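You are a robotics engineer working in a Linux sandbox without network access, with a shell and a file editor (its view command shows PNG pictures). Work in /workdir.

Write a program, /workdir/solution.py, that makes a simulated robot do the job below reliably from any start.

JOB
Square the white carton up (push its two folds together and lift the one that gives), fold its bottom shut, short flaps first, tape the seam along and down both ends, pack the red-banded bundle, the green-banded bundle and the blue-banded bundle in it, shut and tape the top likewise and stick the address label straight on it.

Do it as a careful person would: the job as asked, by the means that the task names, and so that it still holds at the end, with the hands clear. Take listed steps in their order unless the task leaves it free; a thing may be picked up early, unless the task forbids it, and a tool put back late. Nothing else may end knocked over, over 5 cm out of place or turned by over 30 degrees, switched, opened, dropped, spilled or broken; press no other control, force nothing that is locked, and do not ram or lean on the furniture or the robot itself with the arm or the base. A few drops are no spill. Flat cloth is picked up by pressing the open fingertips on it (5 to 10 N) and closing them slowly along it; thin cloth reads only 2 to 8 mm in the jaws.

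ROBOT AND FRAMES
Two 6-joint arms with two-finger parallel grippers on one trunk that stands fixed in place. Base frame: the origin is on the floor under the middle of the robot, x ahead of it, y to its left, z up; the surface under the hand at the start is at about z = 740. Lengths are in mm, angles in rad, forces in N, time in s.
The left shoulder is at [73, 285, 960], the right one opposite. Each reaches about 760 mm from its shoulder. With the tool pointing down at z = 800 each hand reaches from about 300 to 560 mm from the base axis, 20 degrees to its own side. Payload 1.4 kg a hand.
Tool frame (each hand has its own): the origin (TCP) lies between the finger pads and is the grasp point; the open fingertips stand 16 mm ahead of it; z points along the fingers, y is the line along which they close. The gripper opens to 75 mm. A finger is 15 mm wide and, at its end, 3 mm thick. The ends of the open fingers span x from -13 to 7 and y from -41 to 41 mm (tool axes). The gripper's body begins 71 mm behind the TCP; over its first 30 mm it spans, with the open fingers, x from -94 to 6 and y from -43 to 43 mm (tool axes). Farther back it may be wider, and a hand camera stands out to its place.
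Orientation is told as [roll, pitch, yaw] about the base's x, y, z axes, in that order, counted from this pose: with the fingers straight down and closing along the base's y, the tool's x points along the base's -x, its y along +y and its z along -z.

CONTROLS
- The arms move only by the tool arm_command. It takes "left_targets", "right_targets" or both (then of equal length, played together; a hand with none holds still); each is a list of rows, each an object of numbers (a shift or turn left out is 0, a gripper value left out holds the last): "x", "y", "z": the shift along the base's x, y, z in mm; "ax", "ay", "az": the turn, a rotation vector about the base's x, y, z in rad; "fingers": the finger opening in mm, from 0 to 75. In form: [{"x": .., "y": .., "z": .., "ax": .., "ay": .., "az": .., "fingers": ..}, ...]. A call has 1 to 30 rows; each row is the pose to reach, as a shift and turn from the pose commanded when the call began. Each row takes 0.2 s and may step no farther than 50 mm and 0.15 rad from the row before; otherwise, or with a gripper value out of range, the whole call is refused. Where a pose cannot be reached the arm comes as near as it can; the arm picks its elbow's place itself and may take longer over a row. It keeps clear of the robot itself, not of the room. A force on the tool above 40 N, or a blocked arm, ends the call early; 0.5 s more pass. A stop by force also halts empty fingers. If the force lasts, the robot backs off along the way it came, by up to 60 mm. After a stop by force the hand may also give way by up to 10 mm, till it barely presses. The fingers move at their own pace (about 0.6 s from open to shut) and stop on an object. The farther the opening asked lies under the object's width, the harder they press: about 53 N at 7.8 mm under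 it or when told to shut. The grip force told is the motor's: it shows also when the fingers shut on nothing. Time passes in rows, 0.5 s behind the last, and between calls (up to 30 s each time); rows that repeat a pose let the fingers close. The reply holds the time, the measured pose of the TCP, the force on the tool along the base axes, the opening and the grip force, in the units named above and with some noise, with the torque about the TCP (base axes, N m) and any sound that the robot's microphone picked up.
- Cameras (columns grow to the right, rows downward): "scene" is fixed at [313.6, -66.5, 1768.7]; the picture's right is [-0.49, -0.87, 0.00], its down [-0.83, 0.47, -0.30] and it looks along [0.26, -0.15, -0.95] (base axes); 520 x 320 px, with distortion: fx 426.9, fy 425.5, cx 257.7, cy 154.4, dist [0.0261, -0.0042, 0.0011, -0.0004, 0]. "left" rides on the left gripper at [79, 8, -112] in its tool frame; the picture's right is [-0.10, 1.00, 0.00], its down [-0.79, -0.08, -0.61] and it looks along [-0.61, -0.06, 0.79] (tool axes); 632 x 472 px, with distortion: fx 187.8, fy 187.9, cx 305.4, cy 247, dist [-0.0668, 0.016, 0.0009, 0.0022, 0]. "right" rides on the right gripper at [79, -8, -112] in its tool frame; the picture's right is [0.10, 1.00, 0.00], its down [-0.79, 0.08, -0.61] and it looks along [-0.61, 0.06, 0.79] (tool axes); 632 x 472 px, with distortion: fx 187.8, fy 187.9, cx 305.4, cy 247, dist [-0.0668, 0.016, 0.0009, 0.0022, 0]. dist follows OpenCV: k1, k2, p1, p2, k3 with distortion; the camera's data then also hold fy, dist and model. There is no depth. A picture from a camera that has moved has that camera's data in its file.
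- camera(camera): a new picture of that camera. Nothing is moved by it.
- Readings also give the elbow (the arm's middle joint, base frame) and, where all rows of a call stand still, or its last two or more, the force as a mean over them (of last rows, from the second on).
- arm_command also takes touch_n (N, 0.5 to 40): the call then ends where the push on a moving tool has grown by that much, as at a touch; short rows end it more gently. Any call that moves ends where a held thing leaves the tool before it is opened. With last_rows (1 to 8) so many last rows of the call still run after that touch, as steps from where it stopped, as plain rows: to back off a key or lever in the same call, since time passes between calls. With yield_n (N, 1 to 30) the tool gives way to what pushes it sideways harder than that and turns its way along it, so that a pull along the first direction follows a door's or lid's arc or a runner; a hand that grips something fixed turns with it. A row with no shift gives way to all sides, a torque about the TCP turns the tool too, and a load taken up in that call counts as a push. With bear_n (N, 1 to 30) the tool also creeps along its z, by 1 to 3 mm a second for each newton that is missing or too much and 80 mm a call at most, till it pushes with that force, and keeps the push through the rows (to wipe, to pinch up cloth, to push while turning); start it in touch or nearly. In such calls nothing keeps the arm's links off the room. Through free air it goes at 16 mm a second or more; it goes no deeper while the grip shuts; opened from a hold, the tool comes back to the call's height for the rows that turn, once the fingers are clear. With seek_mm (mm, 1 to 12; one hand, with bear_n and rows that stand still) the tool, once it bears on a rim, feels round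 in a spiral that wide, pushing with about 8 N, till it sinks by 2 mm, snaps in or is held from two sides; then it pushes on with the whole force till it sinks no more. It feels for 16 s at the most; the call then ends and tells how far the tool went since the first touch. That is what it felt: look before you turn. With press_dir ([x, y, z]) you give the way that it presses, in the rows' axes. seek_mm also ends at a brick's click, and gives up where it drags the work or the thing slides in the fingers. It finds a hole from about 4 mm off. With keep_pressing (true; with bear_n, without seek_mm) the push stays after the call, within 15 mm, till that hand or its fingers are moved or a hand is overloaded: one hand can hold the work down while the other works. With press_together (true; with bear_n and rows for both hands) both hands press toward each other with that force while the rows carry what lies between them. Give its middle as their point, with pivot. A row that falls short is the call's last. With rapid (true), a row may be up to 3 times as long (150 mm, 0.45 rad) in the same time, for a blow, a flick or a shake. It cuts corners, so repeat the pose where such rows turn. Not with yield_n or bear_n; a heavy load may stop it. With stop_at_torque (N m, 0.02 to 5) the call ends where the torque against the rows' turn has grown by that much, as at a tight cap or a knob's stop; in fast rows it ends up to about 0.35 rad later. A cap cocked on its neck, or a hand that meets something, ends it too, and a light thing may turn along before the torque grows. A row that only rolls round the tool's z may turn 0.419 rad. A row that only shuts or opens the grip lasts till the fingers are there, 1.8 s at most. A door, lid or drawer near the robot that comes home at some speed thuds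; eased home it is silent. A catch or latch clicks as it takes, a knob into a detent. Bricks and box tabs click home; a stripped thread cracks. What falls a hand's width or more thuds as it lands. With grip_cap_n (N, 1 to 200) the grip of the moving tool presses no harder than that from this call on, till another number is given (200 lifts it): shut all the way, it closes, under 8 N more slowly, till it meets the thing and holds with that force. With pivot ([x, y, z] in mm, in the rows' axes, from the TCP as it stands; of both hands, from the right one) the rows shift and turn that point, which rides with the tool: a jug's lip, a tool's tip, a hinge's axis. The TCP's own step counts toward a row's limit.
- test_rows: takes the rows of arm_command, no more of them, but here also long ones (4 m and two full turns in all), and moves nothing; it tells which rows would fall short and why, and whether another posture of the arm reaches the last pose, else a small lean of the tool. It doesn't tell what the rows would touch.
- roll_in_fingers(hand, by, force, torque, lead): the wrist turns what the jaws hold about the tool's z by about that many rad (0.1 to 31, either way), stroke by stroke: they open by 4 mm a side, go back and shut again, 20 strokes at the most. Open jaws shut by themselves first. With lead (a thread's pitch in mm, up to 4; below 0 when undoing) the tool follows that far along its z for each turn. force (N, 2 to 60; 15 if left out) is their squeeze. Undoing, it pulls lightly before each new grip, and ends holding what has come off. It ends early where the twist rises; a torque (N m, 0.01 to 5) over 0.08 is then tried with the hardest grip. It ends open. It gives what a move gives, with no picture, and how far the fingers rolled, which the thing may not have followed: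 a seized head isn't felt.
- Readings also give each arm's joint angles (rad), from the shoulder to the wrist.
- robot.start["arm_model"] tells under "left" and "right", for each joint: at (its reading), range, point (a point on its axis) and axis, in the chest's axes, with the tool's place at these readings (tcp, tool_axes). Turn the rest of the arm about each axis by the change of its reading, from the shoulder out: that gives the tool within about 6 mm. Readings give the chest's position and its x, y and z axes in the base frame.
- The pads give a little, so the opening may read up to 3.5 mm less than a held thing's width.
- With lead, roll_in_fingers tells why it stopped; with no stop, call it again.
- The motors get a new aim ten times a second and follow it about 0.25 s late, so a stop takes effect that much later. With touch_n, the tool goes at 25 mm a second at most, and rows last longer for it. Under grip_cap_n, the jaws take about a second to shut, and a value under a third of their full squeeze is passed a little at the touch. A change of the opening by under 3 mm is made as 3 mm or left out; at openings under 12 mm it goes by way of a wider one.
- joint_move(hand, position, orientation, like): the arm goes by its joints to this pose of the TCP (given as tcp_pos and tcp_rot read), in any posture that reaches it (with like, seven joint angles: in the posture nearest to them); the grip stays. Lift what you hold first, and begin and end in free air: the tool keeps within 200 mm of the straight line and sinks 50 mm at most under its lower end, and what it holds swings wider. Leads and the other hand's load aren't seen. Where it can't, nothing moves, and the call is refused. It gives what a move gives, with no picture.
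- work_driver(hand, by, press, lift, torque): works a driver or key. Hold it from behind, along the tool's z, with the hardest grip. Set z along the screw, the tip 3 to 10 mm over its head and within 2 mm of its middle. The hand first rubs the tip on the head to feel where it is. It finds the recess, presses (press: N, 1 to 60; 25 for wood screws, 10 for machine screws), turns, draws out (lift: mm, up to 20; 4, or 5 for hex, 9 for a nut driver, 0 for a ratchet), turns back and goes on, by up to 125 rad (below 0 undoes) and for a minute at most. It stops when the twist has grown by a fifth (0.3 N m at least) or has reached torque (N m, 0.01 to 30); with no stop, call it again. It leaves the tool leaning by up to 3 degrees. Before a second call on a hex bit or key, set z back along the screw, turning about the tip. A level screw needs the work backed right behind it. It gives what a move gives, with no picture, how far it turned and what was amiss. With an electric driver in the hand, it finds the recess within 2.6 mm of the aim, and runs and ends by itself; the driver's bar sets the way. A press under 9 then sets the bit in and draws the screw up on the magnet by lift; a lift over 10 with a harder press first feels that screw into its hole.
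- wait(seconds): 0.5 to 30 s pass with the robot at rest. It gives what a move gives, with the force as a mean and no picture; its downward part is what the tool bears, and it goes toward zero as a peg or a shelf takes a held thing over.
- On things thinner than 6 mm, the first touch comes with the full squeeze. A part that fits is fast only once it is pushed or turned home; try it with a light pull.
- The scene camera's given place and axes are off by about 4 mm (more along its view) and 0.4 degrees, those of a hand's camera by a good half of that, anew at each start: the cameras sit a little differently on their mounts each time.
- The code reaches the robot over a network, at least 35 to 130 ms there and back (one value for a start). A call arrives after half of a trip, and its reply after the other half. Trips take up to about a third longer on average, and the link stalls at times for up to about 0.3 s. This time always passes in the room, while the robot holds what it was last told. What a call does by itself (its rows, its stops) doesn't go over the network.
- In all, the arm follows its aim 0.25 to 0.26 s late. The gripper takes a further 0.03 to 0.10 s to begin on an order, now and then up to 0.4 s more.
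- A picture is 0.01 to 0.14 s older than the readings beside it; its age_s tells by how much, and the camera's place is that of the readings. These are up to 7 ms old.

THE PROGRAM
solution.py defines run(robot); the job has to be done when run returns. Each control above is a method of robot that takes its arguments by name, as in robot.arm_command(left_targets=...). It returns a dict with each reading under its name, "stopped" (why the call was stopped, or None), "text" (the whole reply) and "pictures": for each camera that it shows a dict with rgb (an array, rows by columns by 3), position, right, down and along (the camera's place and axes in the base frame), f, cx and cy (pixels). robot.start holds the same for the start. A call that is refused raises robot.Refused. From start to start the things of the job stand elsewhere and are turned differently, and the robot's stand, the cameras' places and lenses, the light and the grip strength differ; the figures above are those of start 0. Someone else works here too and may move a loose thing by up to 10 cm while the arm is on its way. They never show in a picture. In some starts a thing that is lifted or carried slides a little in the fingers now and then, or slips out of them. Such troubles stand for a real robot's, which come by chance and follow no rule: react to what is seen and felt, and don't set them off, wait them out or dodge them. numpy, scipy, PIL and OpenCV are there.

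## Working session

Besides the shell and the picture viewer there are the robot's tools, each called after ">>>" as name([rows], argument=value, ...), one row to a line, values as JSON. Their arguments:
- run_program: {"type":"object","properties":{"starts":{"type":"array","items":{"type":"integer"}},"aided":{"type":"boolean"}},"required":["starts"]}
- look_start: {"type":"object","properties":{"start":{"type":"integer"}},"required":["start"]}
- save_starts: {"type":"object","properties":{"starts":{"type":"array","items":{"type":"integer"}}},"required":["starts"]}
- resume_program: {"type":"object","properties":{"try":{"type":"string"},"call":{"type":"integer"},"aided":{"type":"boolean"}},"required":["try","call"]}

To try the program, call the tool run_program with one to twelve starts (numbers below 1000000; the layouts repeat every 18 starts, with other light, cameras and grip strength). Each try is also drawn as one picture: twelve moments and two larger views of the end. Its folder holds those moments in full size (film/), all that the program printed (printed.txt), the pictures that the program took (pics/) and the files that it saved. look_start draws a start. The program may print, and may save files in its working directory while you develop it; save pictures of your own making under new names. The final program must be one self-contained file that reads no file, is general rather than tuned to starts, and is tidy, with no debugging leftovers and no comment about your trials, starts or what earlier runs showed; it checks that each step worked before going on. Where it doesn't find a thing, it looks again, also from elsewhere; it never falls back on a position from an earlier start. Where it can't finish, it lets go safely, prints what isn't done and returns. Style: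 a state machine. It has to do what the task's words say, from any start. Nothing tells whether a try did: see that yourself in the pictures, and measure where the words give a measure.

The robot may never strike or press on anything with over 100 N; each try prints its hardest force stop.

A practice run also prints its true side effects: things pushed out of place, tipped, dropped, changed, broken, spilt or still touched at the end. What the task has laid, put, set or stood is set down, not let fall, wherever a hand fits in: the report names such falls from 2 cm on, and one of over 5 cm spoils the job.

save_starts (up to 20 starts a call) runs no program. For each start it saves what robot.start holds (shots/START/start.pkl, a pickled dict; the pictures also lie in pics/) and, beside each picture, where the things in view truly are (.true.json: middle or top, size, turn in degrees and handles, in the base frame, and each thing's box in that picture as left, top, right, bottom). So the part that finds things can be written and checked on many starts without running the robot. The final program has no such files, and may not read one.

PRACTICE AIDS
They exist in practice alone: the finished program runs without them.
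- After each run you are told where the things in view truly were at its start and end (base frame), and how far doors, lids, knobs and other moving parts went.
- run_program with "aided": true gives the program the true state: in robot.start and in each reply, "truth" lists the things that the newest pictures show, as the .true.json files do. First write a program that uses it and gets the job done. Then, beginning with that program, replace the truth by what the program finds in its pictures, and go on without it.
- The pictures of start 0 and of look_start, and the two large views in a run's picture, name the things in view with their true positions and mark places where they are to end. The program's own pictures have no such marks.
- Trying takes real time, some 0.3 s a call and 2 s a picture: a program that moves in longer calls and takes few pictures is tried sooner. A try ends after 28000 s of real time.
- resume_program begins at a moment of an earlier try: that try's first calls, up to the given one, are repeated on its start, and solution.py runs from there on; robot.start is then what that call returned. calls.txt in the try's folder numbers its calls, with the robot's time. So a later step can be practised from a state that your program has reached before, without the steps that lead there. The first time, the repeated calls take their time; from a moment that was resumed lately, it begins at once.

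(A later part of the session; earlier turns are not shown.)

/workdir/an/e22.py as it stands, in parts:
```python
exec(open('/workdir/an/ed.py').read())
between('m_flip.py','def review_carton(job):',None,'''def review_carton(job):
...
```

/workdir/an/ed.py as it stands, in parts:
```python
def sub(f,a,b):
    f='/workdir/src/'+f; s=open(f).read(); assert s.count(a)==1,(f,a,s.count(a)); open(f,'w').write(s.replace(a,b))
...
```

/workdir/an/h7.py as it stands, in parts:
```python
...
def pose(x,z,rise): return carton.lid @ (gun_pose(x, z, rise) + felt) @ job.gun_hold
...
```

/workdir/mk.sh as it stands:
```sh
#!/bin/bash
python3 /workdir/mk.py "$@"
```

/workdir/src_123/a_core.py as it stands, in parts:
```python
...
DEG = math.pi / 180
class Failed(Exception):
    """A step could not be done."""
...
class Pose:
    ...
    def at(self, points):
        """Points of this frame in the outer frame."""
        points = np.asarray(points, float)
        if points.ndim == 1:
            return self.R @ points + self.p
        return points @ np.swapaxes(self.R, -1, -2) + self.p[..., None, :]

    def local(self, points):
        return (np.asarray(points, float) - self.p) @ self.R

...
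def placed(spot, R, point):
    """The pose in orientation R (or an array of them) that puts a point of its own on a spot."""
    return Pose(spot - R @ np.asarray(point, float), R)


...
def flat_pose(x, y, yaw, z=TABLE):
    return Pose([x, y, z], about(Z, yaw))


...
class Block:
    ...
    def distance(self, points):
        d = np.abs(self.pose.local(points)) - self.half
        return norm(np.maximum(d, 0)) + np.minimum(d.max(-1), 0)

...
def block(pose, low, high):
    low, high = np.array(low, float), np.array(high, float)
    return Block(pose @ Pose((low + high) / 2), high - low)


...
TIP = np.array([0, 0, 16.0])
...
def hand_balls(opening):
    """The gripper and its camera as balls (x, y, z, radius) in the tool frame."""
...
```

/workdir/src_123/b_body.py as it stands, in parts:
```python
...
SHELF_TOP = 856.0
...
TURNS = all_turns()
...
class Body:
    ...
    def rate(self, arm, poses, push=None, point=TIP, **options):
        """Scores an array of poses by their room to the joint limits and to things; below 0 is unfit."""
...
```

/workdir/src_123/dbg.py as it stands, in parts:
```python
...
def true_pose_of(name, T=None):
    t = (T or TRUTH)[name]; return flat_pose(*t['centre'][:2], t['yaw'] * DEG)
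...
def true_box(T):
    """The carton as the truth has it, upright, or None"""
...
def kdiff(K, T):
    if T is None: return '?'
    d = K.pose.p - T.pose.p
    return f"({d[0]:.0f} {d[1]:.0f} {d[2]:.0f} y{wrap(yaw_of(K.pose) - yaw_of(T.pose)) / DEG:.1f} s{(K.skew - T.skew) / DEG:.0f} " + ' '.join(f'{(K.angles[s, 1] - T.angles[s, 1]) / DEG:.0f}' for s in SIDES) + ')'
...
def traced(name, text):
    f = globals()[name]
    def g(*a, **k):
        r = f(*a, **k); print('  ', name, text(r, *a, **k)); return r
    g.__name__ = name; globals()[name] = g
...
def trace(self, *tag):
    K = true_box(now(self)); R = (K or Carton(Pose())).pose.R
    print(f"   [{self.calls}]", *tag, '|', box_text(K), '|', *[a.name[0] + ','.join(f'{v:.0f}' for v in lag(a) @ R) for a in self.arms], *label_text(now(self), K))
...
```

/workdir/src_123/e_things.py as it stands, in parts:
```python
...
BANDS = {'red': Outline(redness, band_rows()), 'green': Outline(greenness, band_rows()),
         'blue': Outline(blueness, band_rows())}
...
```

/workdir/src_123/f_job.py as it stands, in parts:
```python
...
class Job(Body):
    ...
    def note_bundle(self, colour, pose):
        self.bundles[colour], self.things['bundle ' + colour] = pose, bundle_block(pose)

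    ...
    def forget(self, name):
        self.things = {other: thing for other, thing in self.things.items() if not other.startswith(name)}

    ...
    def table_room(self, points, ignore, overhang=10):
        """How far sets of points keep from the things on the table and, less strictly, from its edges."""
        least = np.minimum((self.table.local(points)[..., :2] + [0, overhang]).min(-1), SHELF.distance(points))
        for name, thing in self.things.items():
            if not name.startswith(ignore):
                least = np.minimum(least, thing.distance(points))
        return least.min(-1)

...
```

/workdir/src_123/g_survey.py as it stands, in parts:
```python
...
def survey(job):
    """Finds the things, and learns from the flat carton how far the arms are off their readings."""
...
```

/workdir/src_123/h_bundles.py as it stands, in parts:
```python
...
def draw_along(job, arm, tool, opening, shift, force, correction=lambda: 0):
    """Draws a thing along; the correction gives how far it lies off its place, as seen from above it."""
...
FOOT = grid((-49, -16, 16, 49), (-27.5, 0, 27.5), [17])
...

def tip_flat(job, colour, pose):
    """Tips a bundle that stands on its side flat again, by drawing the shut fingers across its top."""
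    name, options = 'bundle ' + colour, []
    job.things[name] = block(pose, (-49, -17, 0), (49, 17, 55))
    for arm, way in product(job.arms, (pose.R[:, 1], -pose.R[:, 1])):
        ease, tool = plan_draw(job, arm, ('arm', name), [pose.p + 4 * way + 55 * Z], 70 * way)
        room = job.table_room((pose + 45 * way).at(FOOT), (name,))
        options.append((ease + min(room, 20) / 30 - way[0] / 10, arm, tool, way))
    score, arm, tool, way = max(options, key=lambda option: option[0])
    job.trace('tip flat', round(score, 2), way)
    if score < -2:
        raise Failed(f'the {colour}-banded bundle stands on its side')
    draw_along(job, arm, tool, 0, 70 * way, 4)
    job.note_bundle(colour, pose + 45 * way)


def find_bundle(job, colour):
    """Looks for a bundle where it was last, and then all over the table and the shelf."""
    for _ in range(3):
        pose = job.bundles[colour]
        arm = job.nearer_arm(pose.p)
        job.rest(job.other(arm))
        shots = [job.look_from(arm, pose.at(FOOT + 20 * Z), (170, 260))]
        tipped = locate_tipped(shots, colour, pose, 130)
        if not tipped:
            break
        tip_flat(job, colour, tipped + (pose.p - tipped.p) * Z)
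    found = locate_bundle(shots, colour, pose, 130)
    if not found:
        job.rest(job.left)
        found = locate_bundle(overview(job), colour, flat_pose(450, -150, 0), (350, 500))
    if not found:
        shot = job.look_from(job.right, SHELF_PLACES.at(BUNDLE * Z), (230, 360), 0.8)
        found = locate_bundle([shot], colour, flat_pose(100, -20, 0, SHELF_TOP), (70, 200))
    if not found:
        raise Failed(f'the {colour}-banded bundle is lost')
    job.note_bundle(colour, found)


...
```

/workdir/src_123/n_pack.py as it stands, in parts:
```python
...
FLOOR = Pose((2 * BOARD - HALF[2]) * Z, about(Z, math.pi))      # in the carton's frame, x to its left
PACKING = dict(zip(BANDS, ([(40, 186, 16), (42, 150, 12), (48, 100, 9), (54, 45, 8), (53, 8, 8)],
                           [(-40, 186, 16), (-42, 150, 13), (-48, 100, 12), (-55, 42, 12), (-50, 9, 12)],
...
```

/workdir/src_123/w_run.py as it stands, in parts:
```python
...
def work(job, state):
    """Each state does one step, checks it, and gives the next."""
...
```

```bash
cd /workdir && sed -n 51,175p src/b_body.py; grep -n "def placed" -A5 src/*.py; grep -n "^TURNS\|^TIP\|^NEAR_TIP" src/*.py; grep -n "def survey" -A30 src/g_survey.py
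```

```text
class Body:
    """Both arms, moved in terms of where the tools truly are."""

    def __init__(self, robot):
        self.robot = robot
        self.left, self.right = Arm('left'), Arm('right')
        self.arms = (self.left, self.right)
        self.things = {}
        self.random = np.random.default_rng(1)
        self.note(robot.start)
        for arm in self.arms:
            arm.fingers, arm.sent = min(arm.opening, 75.0), arm.read
            arm.aim = Step(arm.true_pose())

    def other(self, arm):
        return self.right if arm is self.left else self.left

    def note(self, reply):
        for arm in self.arms:
            if arm.name + '_tcp_pos' in reply:
                R = Rotation.from_euler('xyz', reply[arm.name + '_tcp_rot']).as_matrix() @ READ_UPRIGHT
                arm.read = Pose(reply[arm.name + '_tcp_pos'], R)
                arm.q = arm.joints(arm.read)[0]
                arm.force = np.array(reply[arm.name + '_contact_force'], float)
                arm.opening, arm.angles = reply[arm.name + '_opening'], reply[arm.name + '_joint angles']
        return reply

    def by_joints(self, arm, pose):
        """Commands a pose close to the present one by the arm's joints. Tells whether it was taken."""
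        angles = Rotation.from_matrix(pose.R @ READ_UPRIGHT).as_euler('xyz')
        with suppress(self.robot.Refused):
            reply = self.note(self.robot.joint_move(hand=arm.name, position=pose.p.tolist(), orientation=angles.tolist(),
                                                    like=list(arm.angles)))
            arm.sent = arm.read if reply['stopped'] else pose
        return arm.sent is pose

    def rebase(self, arm):
        """Commands an arm to stay where it is, so that its command is known again after a stop."""
        arm.sent, arm.trim = arm.read, np.zeros(6)
        arm.aim = Step(arm.true_pose())
        self.by_joints(arm, arm.tool(np.clip(arm.order(arm.reach(arm.aim.pose)[0]), LOW + 0.01, HIGH - 0.01)))

    def command(self, arm, step):
        """The joint command that brings about a step, with as much of its push as the slack allows."""
        q = arm.reach(step.pose)[0]
        if not np.any(step.push):
            return arm.order(q)
        behind = np.clip(-lag(arm) @ unit(arm.aim.push), 0, 15) if np.any(arm.aim.push) else 0
        used = (arm.tool(arm.order(q)).p - step.pose.p) @ unit(arm.give(q, step.push, step.point)) + behind / 2
        strain = arm.strain(q, step.push, step.point) / max(1 - used / SLACK, 0.3)
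        return arm.order(q, arm.torques(q, step.push / (1 if arm.held else max(strain, 1)), step.point))

    def play(self, paths, **options):
        """Sends rows of (joint command, opening), 30 to a call. Gives the reason of a stop, or None."""
        rows = {arm: [(arm.sent, None)] for arm in paths}
        for k in range(max(map(len, paths.values()))):
            aims = {arm: path[min(k, len(path) - 1)] for arm, path in paths.items()}
            legs = {arm: (rows[arm][-1][0], arm.tool(np.clip(q, LOW, HIGH))) for arm, (q, _) in aims.items()}
            count = max(1, math.ceil(max(np.max(np.divide(a.gap(b), (49, 0.147))) for a, b in legs.values())))
            for arm, (a, b) in legs.items():
                rows[arm] += [(a.toward(b, (n + 1) / count), aims[arm][1]) for n in range(count)]
        slack = SLACK + 11 + (0 if arm.aim.push is None else 0.75 * SLACK_PER_N * norm(arm.aim.push))
        if arm.held and not options and norm(rows[arm][-1][0].p - arm.aim.pose.p) > slack:
            while len(rows[arm]) > 1 and self.by_joints(arm, rows[arm][1][0]):      # rows would end as blocked
                del rows[arm][0]
        for first in range(1, len(rows[arm]), 30):
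            targets = {arm.name + '_targets': [arm.row(*aim) for aim in own[first:first + 30]] for arm, own in rows.items()}
            reply = self.note(self.robot.arm_command(**targets, **options))
            for arm, own in rows.items():
                arm.sent = own[first:first + 30][-1][0]
            stopped = reply['stopped'] or next((key for key in reply if 'out of reach' in key), None)
            emptied = [arm for arm in paths if arm.opening < 0.7 * arm.held]
            for arm in emptied:
                arm.hold()
            pressing = {arm: [arm.aim] for arm in self.arms if not (arm in paths or arm.held or arm.aim.push is None)}
            for arm in self.arms if reply['stopped'] else paths if stopped else ():
                self.rebase(arm)
            if reply['stopped'] and pressing:       # a stop ends the other hand's push too
                self.follow(pressing, 60)
            if emptied:
                raise Failed(f'something has slipped from the {emptied[0].name} hand')
            if stopped:
                return stopped
        return None

    def follow(self, steps, speed=120.0, **options):
        """Takes one or both tools along straight lines through their steps, in time with each other."""
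        steps = {arm: [Step(arm.attainable(step.pose, step.point), step.push, step.fingers, step.point) for step in own]
                 for arm, own in steps.items()}
        paths = {arm: [] for arm in steps}
        before = {arm: (arm.aim.pose, arm.joints(arm.sent)[0]) for arm in steps}
        for k in range(max(map(len, steps.values()))):
            legs, count = {}, 1
            for arm, own in steps.items():
                step = own[min(k, len(own) - 1)]
                (start, q0), q1 = before[arm], self.command(arm, step)
                legs[arm] = (start, step, q0 - arm.reach(start)[0], q1 - arm.reach(step.pose)[0])
                for mm, rad in (start.gap(step.pose), arm.tool(q0).gap(arm.tool(q1))):
                    count = max(count, math.ceil(max(mm, 200 * rad) / min(0.2 * speed, 40)),
                                math.ceil(rad / 0.12))
                strain = norm(arm.tool(q1).p - step.pose.p) - norm(arm.tool(q0).p - start.p)
                count = max(count, math.ceil(strain / 6))
                before[arm] = (step.pose, q1)
            for arm, (start, step, extra0, extra1) in legs.items():
                for part in np.arange(1, count + 1) / count:
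                    q = arm.reach(start.toward(step.pose, part))[0]
                    paths[arm].append((q + extra0 + part * (extra1 - extra0), step.fingers))
        for arm, own in steps.items():
            arm.aim = own[-1]
        stopped = self.play(paths, **options)
        if stopped and 'touch_n' not in options:
            raise Stopped('a move was cut short: ' + stopped)
        return stopped

    def move(self, arm, pose, fingers=None, push=None, point=TIP, speed=120.0, **options):
        return self.follow({arm: [Step(pose, push, fingers, point)]}, speed, **options)

    def shift(self, arm, by, **options):
        return self.move(arm, arm.aim.pose + by, **options)

    def grip(self, arm, fingers, **options):
        """Opens or shuts the fingers where they are, and gives the opening reached."""
        if fingers > 0:
            arm.hold()
        self.play({arm: [(arm.joints(arm.sent)[0], fingers)] * 2}, **options)
src/a_core.py:116:def placed(spot, R, point):
src/a_core.py-117-    """The pose in orientation R (or an array of them) that puts a point of its own on a spot."""
src/a_core.py-118-    return Pose(spot - R @ np.asarray(point, float), R)
src/a_core.py-119-
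src/a_core.py-120-
src/a_core.py-121-def grid(*values):
src/a_core.py:194:TIP = np.array([0, 0, 16.0])
src/b_body.py:11:NEAR_TIP = np.clip(20 + 0.3 * hand_balls(0)[:, 2], 0, None)     # room that the fingers need not keep at work
src/b_body.py:23:TURNS = all_turns()
src/e_things.py:36:TIPPED_BANDS = {name: Outline(band.colour, band_rows(y=17.0, z=55.5)) for name, band in BANDS.items()}
100:def survey(job):
101-    """Finds the things, and learns from the flat carton how far the arms are off their readings."""
102-    job.rest(job.left)
103-    job.shot(job.left)
104-    shots = overview(job)
105-    guess, sightings = find_flat(shots)
106-    if len(sightings) < 2:
107-        raise Failed('the flat carton is not in sight')
108-    job.flat = calibrate(sightings, FLAT, guess)[0]
109-    job.note_flat(job.flat)
110-    place_things(job, shots)
111-    for arm in (job.right, job.left):
112-        study_arm(job, arm, sightings)
113-        job.rest(arm)
114-    if len(sightings) < 12:
115-        raise Failed('the flat carton was not seen often enough')
116-    missing = place_things(job, overview(job))
117-    if missing:
118-        raise Failed('not found: ' + ', '.join(missing))
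119-    return shelve
```

```bash
cd /workdir && cat > /tmp/e.py <<'E'
exec(open('/workdir/an/ed.py').read())
s=open('/workdir/src/h_bundles.py').read()
a=s.index('def tip_flat'); b=s.index('def find_bundle')
s=s[:a]+'''def tip_flat(job, colour, pose):
    """Tips a bundle that stands on its side flat again: the shut fingers push at its upper edge, rising as they go."""
    name, balls, options = 'bundle ' + colour, hand_balls(0), []
    job.things[name] = block(pose, (-49, -17, 0), (49, 17, 55))
    for arm, way in product(job.arms, (pose.R[:, 1], -pose.R[:, 1])):
        tools, shift = placed(pose.p - 34 * way + 35 * Z, TURNS[TURNS[:, 2, 2] < -0.3], TIP), 72 * way + 23 * Z
        tools = tools[(job.things[name].distance(tools.at(balls[:, :3])) > balls[:, 3] + 4).all(-1)]
        ease = np.min([job.rate(arm, tools + by, opening=0, touching=True, ignore=('arm', name))
                       for by in (40 * Z, 0 * Z, shift, shift + 45 * Z)], 0)
        worth = np.where(ease > 0.2, np.minimum(ease, 0.7) + 0.3 * np.minimum(tools.R[:, :, 2] @ way, 0.4), -9)
        room = job.table_room((pose + 45 * way).at(FOOT), (name,))
        options.append((worth.max() + min(room, 20) / 30 - way[0] / 10, arm, tools[worth.argmax()], way, shift))
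    score, arm, tool, way, shift = max(options, key=lambda option: option[0])
    job.trace('tip flat', [round(o[0], 2) for o in options], way, tool.R[:, 2])
    if score < -2:
        raise Failed(f'the {colour}-banded bundle stands on its side')
    draw_along(job, arm, tool, 0, shift, 0)
    job.note_bundle(colour, pose + 45 * way)


'''+s[b:]
open('/workdir/src/h_bundles.py','w').write(s)
sub('/workdir/src/n_pack.py','(54, 45, 8), (53, 8, 8)]','(55, 45, 8), (65, 8, 8)]')
E
cat an/ed.py; python3 /tmp/e.py; grep -n "65, 8, 8" src/n_pack.py; sed -n 1,99p src/g_survey.py; sed -n 120,200p src/dbg.py | cut -c1-200; cat mk.py | head -40; awk '{print $1,$2,$4}' runs/123_start207/calls.txt | sed -n 150,165p | tr '\n' ';'; sed -n 1,50p src/f_job.py
```

```text
def sub(f,a,b):
    f='/workdir/src/'+f; s=open(f).read(); assert s.count(a)==1,(f,a,s.count(a)); open(f,'w').write(s.replace(a,b))
def between(f,a,b,new):
    f='/workdir/src/'+f; s=open(f).read(); i=s.index(a); j=s.index(b,i) if b else len(s); open(f,'w').write(s[:i]+new+s[j:])


# ---------------------------------------------------------------- getting to know the place

def overview(job):
    """Pictures of the whole table from high above."""
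    arm, shots = job.right, []
    for heading, roll in ((0.55, 1.2), (1.0, 0), (0.15, -1.6), (-0.4, -1.2), (-1.0, -1.7), (-1.0, 1.2)):
        job.travel(arm, arm.tool([heading, -0.1, 1.45, 1.5, math.pi / 2, roll]))
        shots.append(job.shot(arm))
    return shots


def find_flat(shots):
    """The flat carton's pose and the sightings of it, in pictures that are not yet calibrated."""
    guesses = [search([shot], FLAT, flat_pose(350, -250, 0), (240, 300), 90, 20) for shot in shots]
    guesses += [slid(guess, (0, 0, 180)) for guess in guesses]
    seen = [list(filter(None, (sighting(shot, FLAT.at(guess)) for shot in shots))) for guess in guesses]
    return max(zip(guesses, seen), key=lambda pair: sum(len(one[1]) for one in pair[1]))


def find_table(shots, things):
    """The frame in the table's front left corner, x along its front, given places of things that lie on it."""
    changes = grid(np.arange(-560, -30, 6), [0], span(24, 1.5))
    poses = flat_pose(*things.mean(0)[:2], 0) @ Pose(R=about(Z, (changes[:, 2] - 135) * DEG)) @ Pose(changes * X)
    poses = poses[poses.inverse().at(things)[..., 0].min(-1) > 15]
    side = poses[support(shots, TABLE_SIDE, poses, 7).argmax()]
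    x = fit(shots, lambda x: TABLE_SIDE.at(side.nudged([x[0], 0, 0, 0, 0, x[1]])), (8, 2))[0]
    side = side.nudged([x[0], 0, 0, 0, 0, x[1]])
    depths = side.local(things)[:, 1].min() + np.arange(-260, -18, 3.0)
    points = side.at(grid(depths, np.arange(20, 900, 10), [0])[:, [1, 0, 2]])
    total, count = 0, 0
    for shot in shots:
        white, warm = (shot.colour_at(colour, points).reshape(len(depths), -1, 8) for colour in (whiteness, warmth))
        step = sum(np.abs((values[4:] - values[:-4]).mean(-1)) for values in (np.log(white + 0.1), warm))
        usual = middle(white[warm > 0.3])
        wood = ((warm[4:] > 0.3) & (white[:-4] < 1.25 * usual + 0.6)).all(-1) & np.isfinite(step)
        total, count = total + np.where(wood, np.minimum(step, 0.2), 0).sum(-1), count + wood.sum(-1)
    return side @ Pose(depths[2 + (total / (count + 15)).argmax()] * Y)


def feeder_part(shots, label):
    """How much of the feeder's dark foot shows where it would, behind a label that lies so."""
    points = label.at(grid(span(50, 10), (50, 65, 78), [-50]))
    return sum(((shot.colour_at(warmth, points) < 0.1) & (shot.colour_at(whiteness, points) < 0.9)).sum()
               for shot in shots)


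def locate_label(shots, pose, reach):
    """The pose of the label on its feeder, or None."""
    pose, part = locate(shots, LABEL, pose, reach, 90, 9)
    return max((pose, slid(pose, (0, 0, 180))), key=lambda one: feeder_part(shots, one)) if part > 0.4 else None


def place_things(job, shots):
    """Finds the things on the table in pictures, and notes them as obstacles. Gives the names of those not found."""
    missing = []
    for colour in BANDS:
        pose = locate_bundle(shots, colour, flat_pose(500, -50, 0), (300, 400))
        job.note_bundle(colour, pose) if pose else missing.append(f'the {colour}-banded bundle')
    pose = locate_label(shots, flat_pose(640, -50, 0, LABEL_HEIGHT), (260, 360))
    job.note_label(pose) if pose else missing.append('the label')
    pose, part = locate(shots, GUN, flat_pose(200, -550, 0, GUN_HEIGHT), (260, 240), 180, 12)
    job.note_gun(pose) if part > 0.4 else missing.append('the tape gun')
    pose, part = locate(shots, LEAFLET, flat_pose(520, -380, -125 * DEG), (260, 340), 60, 18)
    if part > 0.4:
        job.things['leaflet'] = block(pose @ LEAN, (-215, 0, -30), (215, 312, 4))
    job.table = find_table(shots, np.array([pose.p for pose in (job.flat, *job.bundles.values())]))
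    job.things['wall'] = block(job.table, (-200, -2000, -800), (0, 2000, 2000))
    return missing


def varied_views(job, arm, count):
    """Tool poses that show the flat carton from postures as unlike as can be, in a short order."""
    poses, _, part = job.viewpoints(arm, job.flat.at(FLAT.points[::8]), (200, 430), 0.45)
    q = arm.reach(poses)[0]
    q = q[(job.clearance(arm, q) > 45) & (part > min(0.6, 0.8 * part.max()))]
    chosen, order = [arm.q], [arm.q]
    while len(chosen) <= min(count, len(q)):
        chosen.append(q[np.min([norm((q - one) * [1.5, 1.5, 1.5, 1, 1, 0.6]) for one in chosen], 0).argmax()])
    chosen.pop(0)
    while chosen:
        order.append(chosen.pop(int(np.argmin([np.abs(one - order[-1]).max() for one in chosen]))))
    return [arm.true_pose(one) for one in order[1:]]


def study_arm(job, arm, sightings):
    """Learns an arm's errors by looking at the flat carton from many sides. Gives the pictures."""
    shots = []
    for pose in varied_views(job, arm, 10):
        job.travel(arm, pose, margin=30)
        shots.append(job.shot(arm))
        seen = sighting(shots[-1], FLAT.at(job.flat))
        if seen:
            sightings.append(seen)
            job.flat = calibrate(sightings, FLAT, job.flat)[0]
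    return shots


T0 = time.time()
def resumed(robot):
    job = Job(robot)
    if STATE: restore(job)
    for a in job.arms: a.__dict__.setdefault('held', 0.0)
    job.__dict__.setdefault('packed', []); job.visits = Counter()
    if getattr(job, 'gun_hold', None): job.right.grasp, job.taken = job.gun_hold, 'gun'
    if 'label feeder' in job.things: job.forget('label'); job.note_label(job.label)
    return job
def traced(name, text):
    f = globals()[name]
    def g(*a, **k):
        r = f(*a, **k); print('  ', name, text(r, *a, **k)); return r
    g.__name__ = name; globals()[name] = g
def bundle_off(c, P): return 'None' if not P else off(P, true_pose_of(c + '-banded bundle'), 180) if c + '-banded bundle' in TRUTH else '?'
if DRY:
    def locate_bundle(shots, colour, pose, reach, **k): return pose
    def locate(shots, outline, pose, *a, **k): return pose, 1.0
    def locate_carton(shot, carton, *a, **k): return carton, 1.0
    def locate_held(shot, outline, hold, doubt, arm=None, reach=0): return hold + 0
    def locate_label(shots, pose, reach): return pose
    def fit_carton(shot, carton, *a, **k): return carton, 1.0
def trace(self, *tag):
    K = true_box(now(self)); R = (K or Carton(Pose())).pose.R
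    print(f"   [{self.calls}]", *tag, '|', box_text(K), '|', *[a.name[0] + ','.join(f'{v:.0f}' for v in lag(a) @ R) for a in self.arms], *label_text(now(self), K))
def label_text(T, K):
    t = T.get('address label')
    if not t or not K or norm((np.array(t['centre']) - K.pose.p)[:2]) > 110: return []
    return ['| label', np.round(K.lid.local(t['centre'])), round((t['yaw'] - yaw_of(K.pose) / DEG) % 180 - 90), t.get('tilt')]
Job.trace = trace
def run(robot):
    job = resumed(robot)
    try: main(job)
    except Halt: pass
    finally: dump(job, 'end'); print('end', job.calls); print(' ' * 2500)
if DRY:
    _tp = Arm.true_pose
    Arm.true_pose = lambda self, bent=None, errors=None: self.aim.pose if bent is None and self.aim else _tp(self, bent, errors)
"""mk.py [eN.py|final] [RUN CALL]: builds solution.py, with the state of an earlier run at a call"""
import sys,glob,pickle,zlib,base64,py_compile,os
os.chdir('/workdir/src'); a=sys.argv[1:]
files=sorted(glob.glob('[a-w]_*.py'))
if a[0]!='final': files+=['dbg.py']+sorted(glob.glob('x_*.py'))+[a[0]]
s=''.join(open(f).read() for f in files)
if a[0]=='final':
    s=''.join(l for l in s.splitlines(True) if '.trace(' not in l or 'shot.trace' in l or 'self.trace(outline' in l)
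    s=s.replace('def enter(job, state):\n    return state(job)\n\n\n','').replace('enter(job, state)','state(job)')
if len(a)>1:
    d=sorted(glob.glob(f'/workdir/runs/{a[1]}'+('' if '_' in a[1] else '*')))[-1]; n=int(a[2]); best=None; s+=f'\nBASE = {n}\n'
    f=open(d+'/state.pkl','rb')
    while True:
        try: k,tag,v=pickle.load(f)
        except EOFError: break
        if k<=n and tag!='end': best=(k,tag,v)
    print('state of call',best[:2]); s+=f'FIRST = {best[1]!r}\n'; s+=f'STATE = {base64.b64encode(zlib.compress(best[2]))!r}\n'
open('../solution.py','w').write(s); py_compile.compile('../solution.py',doraise=True)
150 302.5 camera;151 306.7 arm_command;152 310.1 arm_command;153 310.8 arm_command;154 311.7 arm_command;155 313.7 arm_command;156 316.3 arm_command;157 318.2 arm_command;158 321.4 arm_command;159 324.8 arm_command;160 324.9 camera;161 328.5 arm_command;162 331.9 arm_command;163 332.6 arm_command;164 333.4 arm_command;165 335.5 arm_command;

# ---------------------------------------------------------------- the robot at its job

class Job(Body):
    """The robot, with what it knows of the things of its job."""

    def __init__(self, robot):
        super().__init__(robot)
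        self.table = self.flat = self.carton = self.gun = self.gun_home = None
        self.label = self.label_hold = self.label_place = self.taken = None
        self.bundles, self.packed, self.visits = {}, [], Counter()
        self.seams, self.lid_stuck, self.carton_views = 0, False, ()

    def note_bundle(self, colour, pose):
        self.bundles[colour], self.things['bundle ' + colour] = pose, bundle_block(pose)

    def note_gun(self, pose):
        self.gun = pose
        self.things |= gun_blocks(pose)

    def note_label(self, pose):
        self.label = pose
        self.things |= {'label sheet': block(pose, (-38, -57, -2), (38, 57, 2)),
                        'feeder head': block(pose, (-28, -25, -40), (28, 85, 0)),
                        'feeder foot': block(pose, (-60, -25, -75), (60, 85, -40))}

    def note_flat(self, pose):
        self.forget('carton')
        self.flat, self.carton, self.things['carton'] = pose, None, block(pose, (-185, -127, 0), (185, 127, 12))

    def note_carton(self, carton):
        self.carton = carton
        self.things |= carton.blocks()

    def forget(self, name):
        self.things = {other: thing for other, thing in self.things.items() if not other.startswith(name)}

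    def take(self, arm, name, grip, balls, weight):
        """Notes that a thing is no longer where it lay, but in a hand."""
        self.forget(name)
        self.taken = name
        arm.hold(grip, balls, weight)

    def table_room(self, points, ignore, overhang=10):
        """How far sets of points keep from the things on the table and, less strictly, from its edges."""
        least = np.minimum((self.table.local(points)[..., :2] + [0, overhang]).min(-1), SHELF.distance(points))
        for name, thing in self.things.items():
            if not name.startswith(ignore):
                least = np.minimum(least, thing.distance(points))Traceback (most recent call last):
  File "/tmp/e.py", line 26, in <module>
    sub('/workdir/src/n_pack.py','(54, 45, 8), (53, 8, 8)]','(55, 45, 8), (65, 8, 8)]')
    ~~~^^^^^^^^^^^^^^^^^^^^^^^^^^^^^^^^^^^^^^^^^^^^^^^^^^^^^^^^^^^^^^^^^^^^^^^^^^^^^^^^
  File "<string>", line 2, in sub
FileNotFoundError: [Errno 2] No such file or directory: '/workdir/src//workdir/src/n_pack.py'
```

```bash
cd /workdir && python3 - <<'E'
exec(open('/workdir/an/ed.py').read())
sub('n_pack.py','(54, 45, 8), (53, 8, 8)]','(55, 45, 8), (65, 8, 8)]')
E
cat > src/e5.py <<'E'
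MOST_FAILS = 4
UNTIL = ('place_flat',)
def gt(): 
    t = TRUTH.get('green-banded bundle'); return t and (t['centre'], t['yaw'])
traced('locate_tipped', lambda r, *a, **k: f'{r and np.round(r.p)} true {gt()}')
traced('locate_bundle', lambda r, shots, c, *a, **k: f'{c} {r and np.round(r.p)} true {gt()}')
_ov = overview
def main(job):
    job.shift(job.right, 60 * Z)
    try: survey(job)
    except Failed as e: print(e)
    for c, y in (('red', -10), ('blue', -105)):
        t = TRUTH.get(c + '-banded bundle')
        job.note_bundle(c, flat_pose(*t['centre'][:2], t['yaw'] * DEG, SHELF_TOP) if t else flat_pose(105, y, 0, SHELF_TOP))
    job.note_bundle('green', true_pose_of('green-banded bundle')); job.forget('bundle green')
    work(job, shelve)
E
./mk.sh e5.py
```

```text
(no output)
```

>>> resume_program(try="123_start207", call=160, aided=true)

```text
start 207: the program ran to its end; ended at 535 s after 106 calls; force stops 0; side effects: bundle red is still touched; bundle green is still touched; bundle blue is still touched; picture: runs/124_start207/film.png
truly, at the start (base frame, mm): red-banded bundle middle [495.0, 30.0, 757.0], turned 66.0 degrees; white carton inside top [345.0, -142.0, 818.0], turned -135.0 degrees; green-banded bundle middle [691.0, 24.0, 757.0], turned -104.0 degrees; blue-banded bundle middle [598.0, -149.0, 757.0], turned -34.0 degrees; address label middle [735.0, -76.0, 815.0], turned -134.0 degrees; white carton back wall middle [271.0, -280.0, 751.0], turned to 178.0 degrees (shut 90.0, open 0.0); white carton back top flap middle [334.0, -343.0, 751.0], turned to 0.0 degrees (shut 90.0, open 0.0); white carton back bottom flap middle [208.0, -218.0, 751.0], turned to 0.0 degrees (shut 90.0, open 0.0); white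 carton left wall middle [401.0, -149.0, 748.0], turned to 2.0 degrees (shut 90.0, open 0.0); white carton front top flap middle [439.0, -236.0, 742.0], turned to 0.0 degrees (shut 90.0, open 0.0); white carton front bottom flap middle [313.0, -111.0, 742.0], turned to 0.0 degrees (shut 90.0, open 0.0); white carton left top flap middle [461.0, -208.0, 748.0], turned to 0.0 degrees (shut 90.0, open 0.0); white carton left bottom flap middle [341.0, -89.0, 748.0], turned to 0.0 degrees (shut 90.0, open 0.0); carton leaflet middle [576.0, -476.0, 873.0], turned -135.0 degrees; red tape gun middle [146.0, -551.0, 769.0], turned -23.0 degrees
truly, at the end (base frame, mm): red-banded bundle middle [121.0, -8.0, 873.0], turned -14.0 degrees; white carton inside top [345.0, -142.0, 818.0], turned -135.0 degrees; green-banded bundle middle [126.0, 88.0, 873.0], turned -15.0 degrees; blue-banded bundle middle [122.0, -104.0, 873.0], turned 165.0 degrees; address label middle [735.0, -76.0, 817.0], turned -134.0 degrees; white carton left bottom flap middle [341.0, -89.0, 748.0], turned to 0.0 degrees (shut 90.0, open 0.0); white carton front bottom flap middle [313.0, -111.0, 742.0], turned to 0.0 degrees (shut 90.0, open 0.0); white carton back bottom flap middle [208.0, -218.0, 751.0], turned to 0.0 degrees (shut 90.0, open 0.0); white carton left wall middle [401.0, -149.0, 748.0], turned to 2.0 degrees (shut 90.0, open 0.0); white carton back wall middle [271.0, -280.0, 751.0], turned to 178.0 degrees (shut 90.0, open 0.0)
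truly, parts that move: white carton back wall turns from 90 (shut) to 0 (open) degrees: 178 at the start, 178 to 178 on the way, 178 at the end; white carton back top flap turns from 90 (shut) to 0 (open) degrees: 0 at the start, 0 to 0 on the way, 0 at the end; white carton back bottom flap turns from 90 (shut) to 0 (open) degrees: 0 at the start, 0 to 0 on the way, 0 at the end; white carton left wall turns from 90 (shut) to 0 (open) degrees: 2 at the start, 2 to 2 on the way, 2 at the end; white carton front top flap turns from 90 (shut) to 0 (open) degrees: 0 at the start, 0 to 0 on the way, 0 at the end; white carton front bottom flap turns from 90 (shut) to 0 (open) degrees: 0 at the start, 0 to 0 on the way, 0 at the end; white carton left top flap turns from 90 (shut) to 0 (open) degrees: 0 at the start, 0 to 0 on the way, 0 at the end; white carton left bottom flap turns from 90 (shut) to 0 (open) degrees: 0 at the start, 0 to 0 on the way, 0 at the end
```

```bash
cd /workdir; grep -v '^\s*$' runs/124_start207/printed.txt | cut -c1-200 | tail -40
```

```text
   locate_bundle red None true ([636.0, -19.0, 767.0], -103.0)
   locate_bundle green [641. -20. 740.] true ([636.0, -19.0, 767.0], -103.0)
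   locate_bundle blue [642. -21. 740.] true ([636.0, -19.0, 767.0], -103.0)
   locate_bundle red None true ([636.0, -19.0, 767.0], -103.0)
   locate_bundle green [640. -15. 740.] true ([636.0, -19.0, 767.0], -103.0)
   locate_bundle blue [640. -15. 740.] true ([636.0, -19.0, 767.0], -103.0)
not found: the red-banded bundle
[69] -> shelve t=0 real=298
   locate_tipped [628. -23. 739.] true ([636.0, -19.0, 767.0], -103.0)
   [71] tip flat [np.float64(0.53), np.float64(-8.24), np.float64(0.53), np.float64(-8.24)] [ 0.98 -0.21  0.  ] [ 0.94 -0.04 -0.33] | [ 324. -227.  747.] yaw -135 [ 0. -1. -0.] th 2 L0 R0 F0 B0 | l1,-
   locate_tipped None true ([679.0, -28.0, 757.0], -105.0)
   locate_bundle green [671. -34. 740.] true ([679.0, -28.0, 757.0], -105.0)
   [81] hook 1.73 [ 0.79  0.07 -0.61] [-17.22 -63.71   0.  ] 3 | [ 323. -227.  745.] yaw -135 [-0.01 -1.   -0.  ] th 2 L0 R0 F0 B0 | l-0,-1,-0 r0,-0,1
   locate_bundle green [669. -35. 737.] true ([679.0, -28.0, 757.0], -105.0)
   locate_tipped None true ([654.0, -83.0, 757.0], -118.0)
   locate_bundle green [644. -86. 740.] true ([654.0, -83.0, 757.0], -118.0)
[91] -> shelve t=0 real=340
   locate_bundle green [650. -85. 737.] true ([654.0, -83.0, 757.0], -118.0)
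   [97] at the bundle | [ 324. -227.  747.] yaw -135 [ 0. -1. -0.] th 2 L0 R0 F0 B0 | l1,-0,-1 r-1,-0,1
NEAR 99 right feeder head -1
   locate_bundle green [105.  93. 856.] true ([126.0, 88.0, 873.0], -15.0)
[106] -> shelve t=0 real=362
[106] -> place_flat t=0 real=362
end 106
```

```bash
cd /workdir && grep -n -- "-> pack\|-> line_up" runs/122_start197/printed.txt | cut -c1-80; grep -A14 -m1 -- "-> pack" runs/122_start197/printed.txt | cut -c1-170; grep " in \[" runs/122_start197/printed.txt | cut -c1-150; grep -n "def line_up" -A28 src/j_stand.py
```

```text
83:[202] -> line_up t=436 real=858
94:[221] -> line_up t=479 real=932
117:[269] -> line_up t=0 real=1075
128:[287] -> line_up t=607 real=1120
139:[309] -> line_up t=645 real=1170
218:[473] -> line_up t=0 real=1693
223:[477] -> pack t=0 real=1710
236:[498] -> pack t=0 real=1748
249:[520] -> pack t=0 real=1784
261:[540] -> line_up t=0 real=1813
284:[589] -> line_up t=0 real=1886
[477] -> pack t=0 real=1710
   [477] red [ 0.8  -1.77] | [ 456. -172.  793.] yaw -89  th 87 L-0 R0 F-0 B0 | l1,1,-1 r-1,-1,0
   locate 479 0.50 
   [481] at the bundle | [ 456. -172.  793.] yaw -89  th 87 L-0 R0 F-0 B0 | l2,1,-1 r-1,-1,2
   [487] hold (array([-20.77,  -0.45,  16.85]), array([-0.01,  0.03, -0.06])) | [ 456. -172.  793.] yaw -89  th 87 L-0 R0 F-0 B0 | l1,1,-1 r-1,-1,1
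   sight_carton 488r (-2 -2 3 y0.1 s0 1 -1 1 0)
   [491] 1 | [ 456. -172.  793.] yaw -89  th 87 L-0 R0 F-0 B0 | l1,1,-1 r0,0,3
   [492] 2 | [ 456. -172.  793.] yaw -89  th 87 L-0 R0 F-0 B0 | l1,1,-1 r2,0,1
   [493] 3 | [ 456. -172.  793.] yaw -89  th 87 L-0 R0 F-0 B0 | l1,1,-1 r2,3,2
   [494] 4 | [ 456. -172.  793.] yaw -89  th 87 L-0 R0 F-0 B0 | l1,1,-1 r0,1,2
   sight_carton 497r (-2 -1 2 y0.2 s0 1 -1 1 0)
   locate 498 1.00 
   [498] in [-45.53   8.16 -46.69] | [ 457. -172.  793.] yaw -89  th 87 L-0 R0 F-0 B0 | l1,1,-1 r2,-0,-5
[498] -> pack t=0 real=1748
   [498] green [ 0.64 -0.29] | [ 457. -172.  793.] yaw -89  th 87 L-0 R0 F-0 B0 | l1,1,-1 r2,-0,-5
   [498] in [-45.53   8.16 -46.69] | [ 457. -172.  793.] yaw -89  th 87 L-0 R0 F-0 B0 | l1,1,-1 r2,-0,-5
   [520] in [ 54.08   7.01 -49.29] | [ 457. -172.  793.] yaw -89  th 87 L-0 R0 F-0 B0 | l1,1,-1 r2,0,-6
   [540] in [  3.63   6.96 -12.9 ] | [ 457. -172.  793.] yaw -89  th 87 L-0 R0 F-0 B0 | l1,1,-1 r3,0,-7
210:def line_up(job):
211-    """Sets the standing carton where both hands can work at its top."""
212-    job.rest(job.left)
213-    carton = find_carton(job)
214-    work = work_place(job, ON_BOTTOM if carton.taped else ON_FLAPS)
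215-    here, there = work_scores(job, stack([carton.pose, work]))
216-    job.trace('line up', round(here, 2), round(there, 2), work.p, round(yaw_of(work) / DEG))
217-    if here > min(0.5, 0.7 * there) or np.max(np.divide(carton.pose.gap(work), (11, 4 * DEG))) < 1:
218-        return pack if carton.taped and len(job.packed) < len(BANDS) else fold_short
219-    if carton.closing:
220-        score, *plan = plan_slide(job, work)
221-    else:
222-        score, *plan = plan_carry(job, carton, TOP, stack([work, slid(work, (0, 0, 180))]), np.zeros(2))
223-    if score < 0:
224-        raise Failed('the carton cannot be set in place')
225-    (carry_between if carton.closing else carry_carton)(job, *plan)
226-    return line_up
```

```bash
cd /workdir && for d in runs/121_* runs/122_*; do echo -n "${d##*/} "; grep " in \[" $d/printed.txt | sed 's/.* in \[\([^]]*\)\].*/\1/' | awk '{printf "(%.0f %.0f %.0f) ",$1,$2,$3}'; grep " line up" $d/printed.txt | tail -2 | awk '{printf " %s/%s",$4,$5}'; echo; done
cat > src/e6.py <<'E'
exec_ = None
MOST_FAILS = 3
UNTIL = ('fold_short',)
traced('sight_carton', lambda r, job, s, *a, **k: f'{s.call}{s.arm.name[0]} {r and kdiff(r, true_box(s.truth))}')
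def inside(job):
    K = true_box(now(job))
    return K and [(c, np.round(K.pose.local(t['centre']))) for c in BANDS if (t := now(job).get(c + '-banded bundle'))]
traced('is_packed', lambda r, job, c: inside(job))
def main(job):
    work(job, globals()[FIRST])
E
./mk.sh e6.py 122_start197 477
```

```text
121_start163 (-54 8 -49) (54 10 -50) (0 7 -15)  0.63/0.77 0.61/0.77
121_start164 
121_start165 (-53 4 -46) (53 11 -48) (0 9 -13)  0.03/0.01 0.02/0.01
121_start167 (-53 10 -50) (56 10 -51) (2 5 -13)  0.75/0.83 0.84/0.83
121_start168  -6.76/0.11
121_start170 (-50 8 -50) (55 9 -51) (3 7 -18)  -0.39/0.11 0.07/0.11
121_start171 (-49 8 -43) (54 7 -48) (1 6 -12)  0.72/0.71 0.72/0.71
121_start172 (-53 9 -54) (56 6 -53) (-0 9 -19)  0.63/0.59 0.6/0.59
121_start173 (-60 8 -51) (48 9 -49) (-2 11 -13)  0.67/0.76 0.71/0.76
121_start177 (-47 8 -44) (52 7 -49) (1 4 -11)  -0.04/0.11 0.12/0.11
121_start178 (-55 12 -52) (53 12 -54) (1 7 -19)  0.06/0.11 0.13/0.11
121_start179  0.2/0.71 0.67/0.71
122_start180 (-51 8 -48) (50 4 -49) (1 6 -15)  0.48/0.56 0.48/0.56
122_start182 (-53 9 -50) (52 11 -50) (-4 8 -18)  0.54/0.59 0.43/0.59
122_start183 (-51 9 -50) (53 11 -50) (-2 8 -15)  -0.17/0.01 -0.11/0.01
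122_start184 (-49 7 -50) (54 9 -52) (-2 9 -19)  0.17/0.11 0.12/0.11
122_start186 (-54 13 -51) (53 10 -58) (2 6 -18)  0.05/0.11 0.02/0.11
122_start187 (-49 7 -49) (54 11 -50) (0 6 -12)  0.69/0.8 0.67/0.8
122_start188 (-54 10 -50)  0.07/0.11 0.1/0.11
122_start191 (-57 8 -47) (51 10 -51) (-1 6 -14)  0.67/0.77 0.7/0.77
122_start192 (-52 9 -52) (54 9 -54) (1 8 -15)  0.57/0.59 0.56/0.59
122_start193 (-51 7 -52) (55 6 -52) (1 7 -18)  -0.15/-0.02 0.0/-0.02
122_start194 (-55 7 -47) (53 11 -55) (-0 8 -17)  0.06/0.11 0.13/0.11
122_start197 (-46 8 -47) (54 7 -49) (4 7 -13)  0.41/0.59 0.44/0.59
state of call (477, 'pack')
```

>>> resume_program(try="122_start197", call=477, aided=true)

```text
start 197: the program ran to its end; ended at 1087 s after 68 calls; force stops 0; side effects: none; picture: runs/125_start197/film.png
truly, at the start (base frame, mm): white carton middle [388.0, -292.0, 742.0], turned -117.0 degrees; red-banded bundle middle [671.0, -99.0, 757.0], turned 14.0 degrees; white carton inside top [348.0, -271.0, 818.0], turned -117.0 degrees; green-banded bundle middle [536.0, -51.0, 757.0], turned 14.0 degrees; blue-banded bundle middle [632.0, -246.0, 757.0], turned -13.0 degrees; address label middle [773.0, -175.0, 815.0], turned -120.0 degrees; white carton front bottom flap middle [309.0, -251.0, 742.0], turned to 0.0 degrees (shut 90.0, open 0.0); white carton left bottom flap middle [329.0, -221.0, 748.0], turned to 0.0 degrees (shut 90.0, open 0.0); white carton back bottom flap middle [240.0, -384.0, 751.0], turned to 0.0 degrees (shut 90.0, open 0.0); white carton left wall middle [404.0, -260.0, 748.0], turned to 2.0 degrees (shut 90.0, open 0.0); white carton back wall middle [319.0, -425.0, 751.0], turned to 178.0 degrees (shut 90.0, open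 0.0); white carton right bottom flap middle [228.0, -417.0, 744.0], turned to -0.0 degrees (shut 90.0, open 0.0); white carton front top flap middle [467.0, -332.0, 742.0], turned to 0.0 degrees (shut 90.0, open 0.0); white carton left top flap middle [480.0, -299.0, 748.0], turned to 0.0 degrees (shut 90.0, open 0.0); white carton back top flap middle [398.0, -466.0, 751.0], turned to 0.0 degrees (shut 90.0, open 0.0); red tape gun middle [238.0, -651.0, 769.0], turned -44.0 degrees
truly, at the end (base frame, mm): white carton middle [380.0, -176.0, 793.0], turned 91.0 degrees; red-banded bundle middle [467.0, -123.0, 764.0], turned 90.0 degrees; white carton inside top [457.0, -175.0, 748.0], turned 91.0 degrees; green-banded bundle middle [463.0, -231.0, 764.0], turned 90.0 degrees; blue-banded bundle middle [465.0, -176.0, 798.0], turned -89.0 degrees; address label middle [773.0, -175.0, 815.0], turned -120.0 degrees; white carton front top flap middle [380.0, -176.0, 882.0], turned to -0.1 degrees (shut 90.0, open 0.0); white carton left top flap middle [459.0, -284.0, 878.0], turned to 0.0 degrees (shut 90.0, open 0.0); white carton right top flap middle [456.0, -60.0, 878.0], turned to -0.0 degrees (shut 90.0, open 0.0); white carton back top flap middle [534.0, -168.0, 881.0], turned to 0.5 degrees (shut 90.0, open 0.0); white carton left wall middle [458.0, -284.0, 793.0], turned to 87.4 degrees (shut 90.0, open 0.0); white carton right wall middle [456.0, -60.0, 793.0], turned to 87.4 degrees (shut 90.0, open 0.0); white carton front bottom flap middle [418.0, -176.0, 742.0], turned to 89.9 degrees (shut 90.0, open 0.0); white carton back wall middle [534.0, -168.0, 792.0], turned to 92.6 degrees (shut 90.0, open 0.0); white carton left bottom flap middle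 [456.0, -246.0, 746.0], turned to 89.7 degrees (shut 90.0, open 0.0); white carton right bottom flap middle [458.0, -98.0, 746.0], turned to 89.7 degrees (shut 90.0, open 0.0)
truly, parts that move: white carton front bottom flap turns from 90 (shut) to 0 (open) degrees: 0 at the start, -1.6 to 90 on the way, 89.9 at the end; white carton left bottom flap turns from 90 (shut) to 0 (open) degrees: 0 at the start, -5.1 to 101 on the way, 89.7 at the end; white carton back bottom flap turns from 90 (shut) to 0 (open) degrees: 0 at the start, -3.9 to 90.3 on the way, 89.8 at the end; white carton left wall turns from 90 (shut) to 0 (open) degrees: 2 at the start, 2 to 135 on the way, 87.4 at the end; white carton back wall turns from 90 (shut) to 0 (open) degrees: 178 at the start, 45 to 178 on the way, 92.6 at the end; white carton right bottom flap turns from 90 (shut) to 0 (open) degrees: -0 at the start, -0 to 104.6 on the way, 89.7 at the end; white carton front top flap turns from 90 (shut) to 0 (open) degrees: 0 at the start, -0.5 to 5.3 on the way, -0.1 at the end; white carton left top flap turns from 90 (shut) to 0 (open) degrees: 0 at the start, 0 to 0 on the way, 0 at the end
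```

```bash
cd /workdir; grep -v '^\s*$' runs/125_start197/printed.txt | cut -c1-170 | head -44
```

```text
[477] -> pack t=981 real=861
   [477] red [ 0.8  -1.77] | [ 456. -172.  793.] yaw -89  th 87 L-0 R0 F-0 B0 | l1,1,-1 r-1,-1,0
   [481] at the bundle | [ 456. -172.  793.] yaw -89  th 87 L-0 R0 F-0 B0 | l1,1,-1 r-0,-1,2
   [487] hold (array([-21.8 ,  -0.01,  19.17]), array([ 0.02,  0.36, -0.05])) | [ 456. -172.  793.] yaw -89  th 87 L-0 R0 F-0 B0 | l1,1,-1 r-1,-1,1
   sight_carton 488r (-1 -6 2 y0.2 s0 1 2 0 1)
   [491] 1 | [ 456. -172.  793.] yaw -89  th 87 L-0 R0 F-0 B0 | l1,1,-1 r1,1,3
   [492] 2 | [ 456. -172.  793.] yaw -89  th 87 L-0 R0 F-0 B0 | l1,1,-1 r1,1,2
   [493] 3 | [ 456. -172.  793.] yaw -89  th 87 L-0 R0 F-0 B0 | l1,1,-1 r2,2,2
   [494] 4 | [ 456. -172.  793.] yaw -89  th 87 L-0 R0 F-0 B0 | l1,1,-1 r2,2,3
   sight_carton 497r (-2 -4 3 y0.4 s0 0 1 2 1)
   [498] in [-54.47  10.33 -48.02] | [ 457. -172.  793.] yaw -89  th 87 L-0 R0 F-0 B0 | l1,1,-1 r1,1,-5
   is_packed [('red', array([-49.,  11., -29.])), ('green', array([-265., -339.,   79.])), ('blue', array([ -75., -341.,   78.]))]
[498] -> pack t=0 real=903
   [498] green [ 0.64 -0.29] | [ 457. -172.  793.] yaw -89  th 87 L-0 R0 F-0 B0 | l1,1,-1 r1,1,-5
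   [503] at the bundle | [ 456. -171.  794.] yaw -89  th 87 L-0 R0 F-0 B0 | l1,1,-1 r-1,-0,-0
   [509] hold (array([34.75, -0.23, 18.65]), array([0.1 , 0.22, 0.48])) | [ 457. -172.  793.] yaw -89  th 87 L-0 R0 F-0 B0 | l1,1,-1 r-0,-2,1
   sight_carton 510r (-2 -3 2 y0.3 s0 1 0 1 -0)
   [513] 1 | [ 457. -172.  793.] yaw -89  th 87 L-0 R0 F-0 B0 | l1,1,-1 r1,0,2
   [514] 2 | [ 457. -172.  793.] yaw -89  th 87 L-0 R0 F-0 B0 | l1,1,-1 r-0,0,1
   [515] 3 | [ 457. -172.  793.] yaw -89  th 87 L-0 R0 F-0 B0 | l1,1,-1 r0,0,1
   [516] 4 | [ 457. -172.  793.] yaw -89  th 87 L-0 R0 F-0 B0 | l1,1,-1 r3,1,1
   sight_carton 519r (-2 1 2 y0.6 s0 1 -0 1 0)
   [520] in [ 58.69   4.48 -45.65] | [ 457. -172.  793.] yaw -89  th 87 L-0 R0 F-0 B0 | l1,1,-1 r1,-0,-8
   is_packed [('red', array([-49.,  11., -29.])), ('green', array([ 59.,   6., -29.])), ('blue', array([ -75., -341.,   78.]))]
[520] -> pack t=0 real=940
   [520] blue [0.72 0.87] | [ 457. -172.  793.] yaw -89  th 87 L-0 R0 F-0 B0 | l1,1,-1 r1,-0,-8
   [524] at the bundle | [ 457. -172.  793.] yaw -89  th 87 L-0 R0 F-0 B0 | l1,1,-1 r-0,-1,1
   [530] hold (array([-6.79, -0.  , 32.07]), array([ 0.01,  0.25, -0.  ])) | [ 457. -172.  793.] yaw -89  th 87 L-0 R0 F-0 B0 | l1,1,-1 r-2,-1,1
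   sight_carton 531r (-1 -2 2 y0.2 s0 1 -1 0 0)
   [534] 1 | [ 457. -172.  793.] yaw -89  th 87 L-0 R0 F-0 B0 | l1,1,-1 r1,-1,1
   [535] 2 | [ 457. -172.  793.] yaw -89  th 87 L-0 R0 F-0 B0 | l1,1,-1 r1,-0,1
   [536] 3 | [ 457. -172.  793.] yaw -89  th 87 L-0 R0 F-0 B0 | l1,1,-1 r1,-0,2
   sight_carton 539r (-1 0 1 y0.5 s0 1 -1 0 0)
   [540] in [  3.31   7.43 -13.  ] | [ 457. -172.  793.] yaw -89  th 87 L-0 R0 F-0 B0 | l1,1,-1 r3,0,-6
   is_packed [('red', array([-49.,  11., -29.])), ('green', array([ 59.,   6., -29.])), ('blue', array([4., 8., 5.]))]
[540] -> line_up t=0 real=975
   sight_carton 542r (-2 -1 0 y-0.1 s0 -0 1 1 1)
   sight_carton 545r (-2 -1 0 y0.1 s0 -0 1 1 0)
   [545] line up 0.43 0.59 [ 464.  -176.   793.5] -88 | [ 457. -172.  793.] yaw -89  th 87 L-0 R0 F-0 B0 | l1,1,-1 r-1,-0,-1
[545] -> fold_short t=0 real=988
end 545
```

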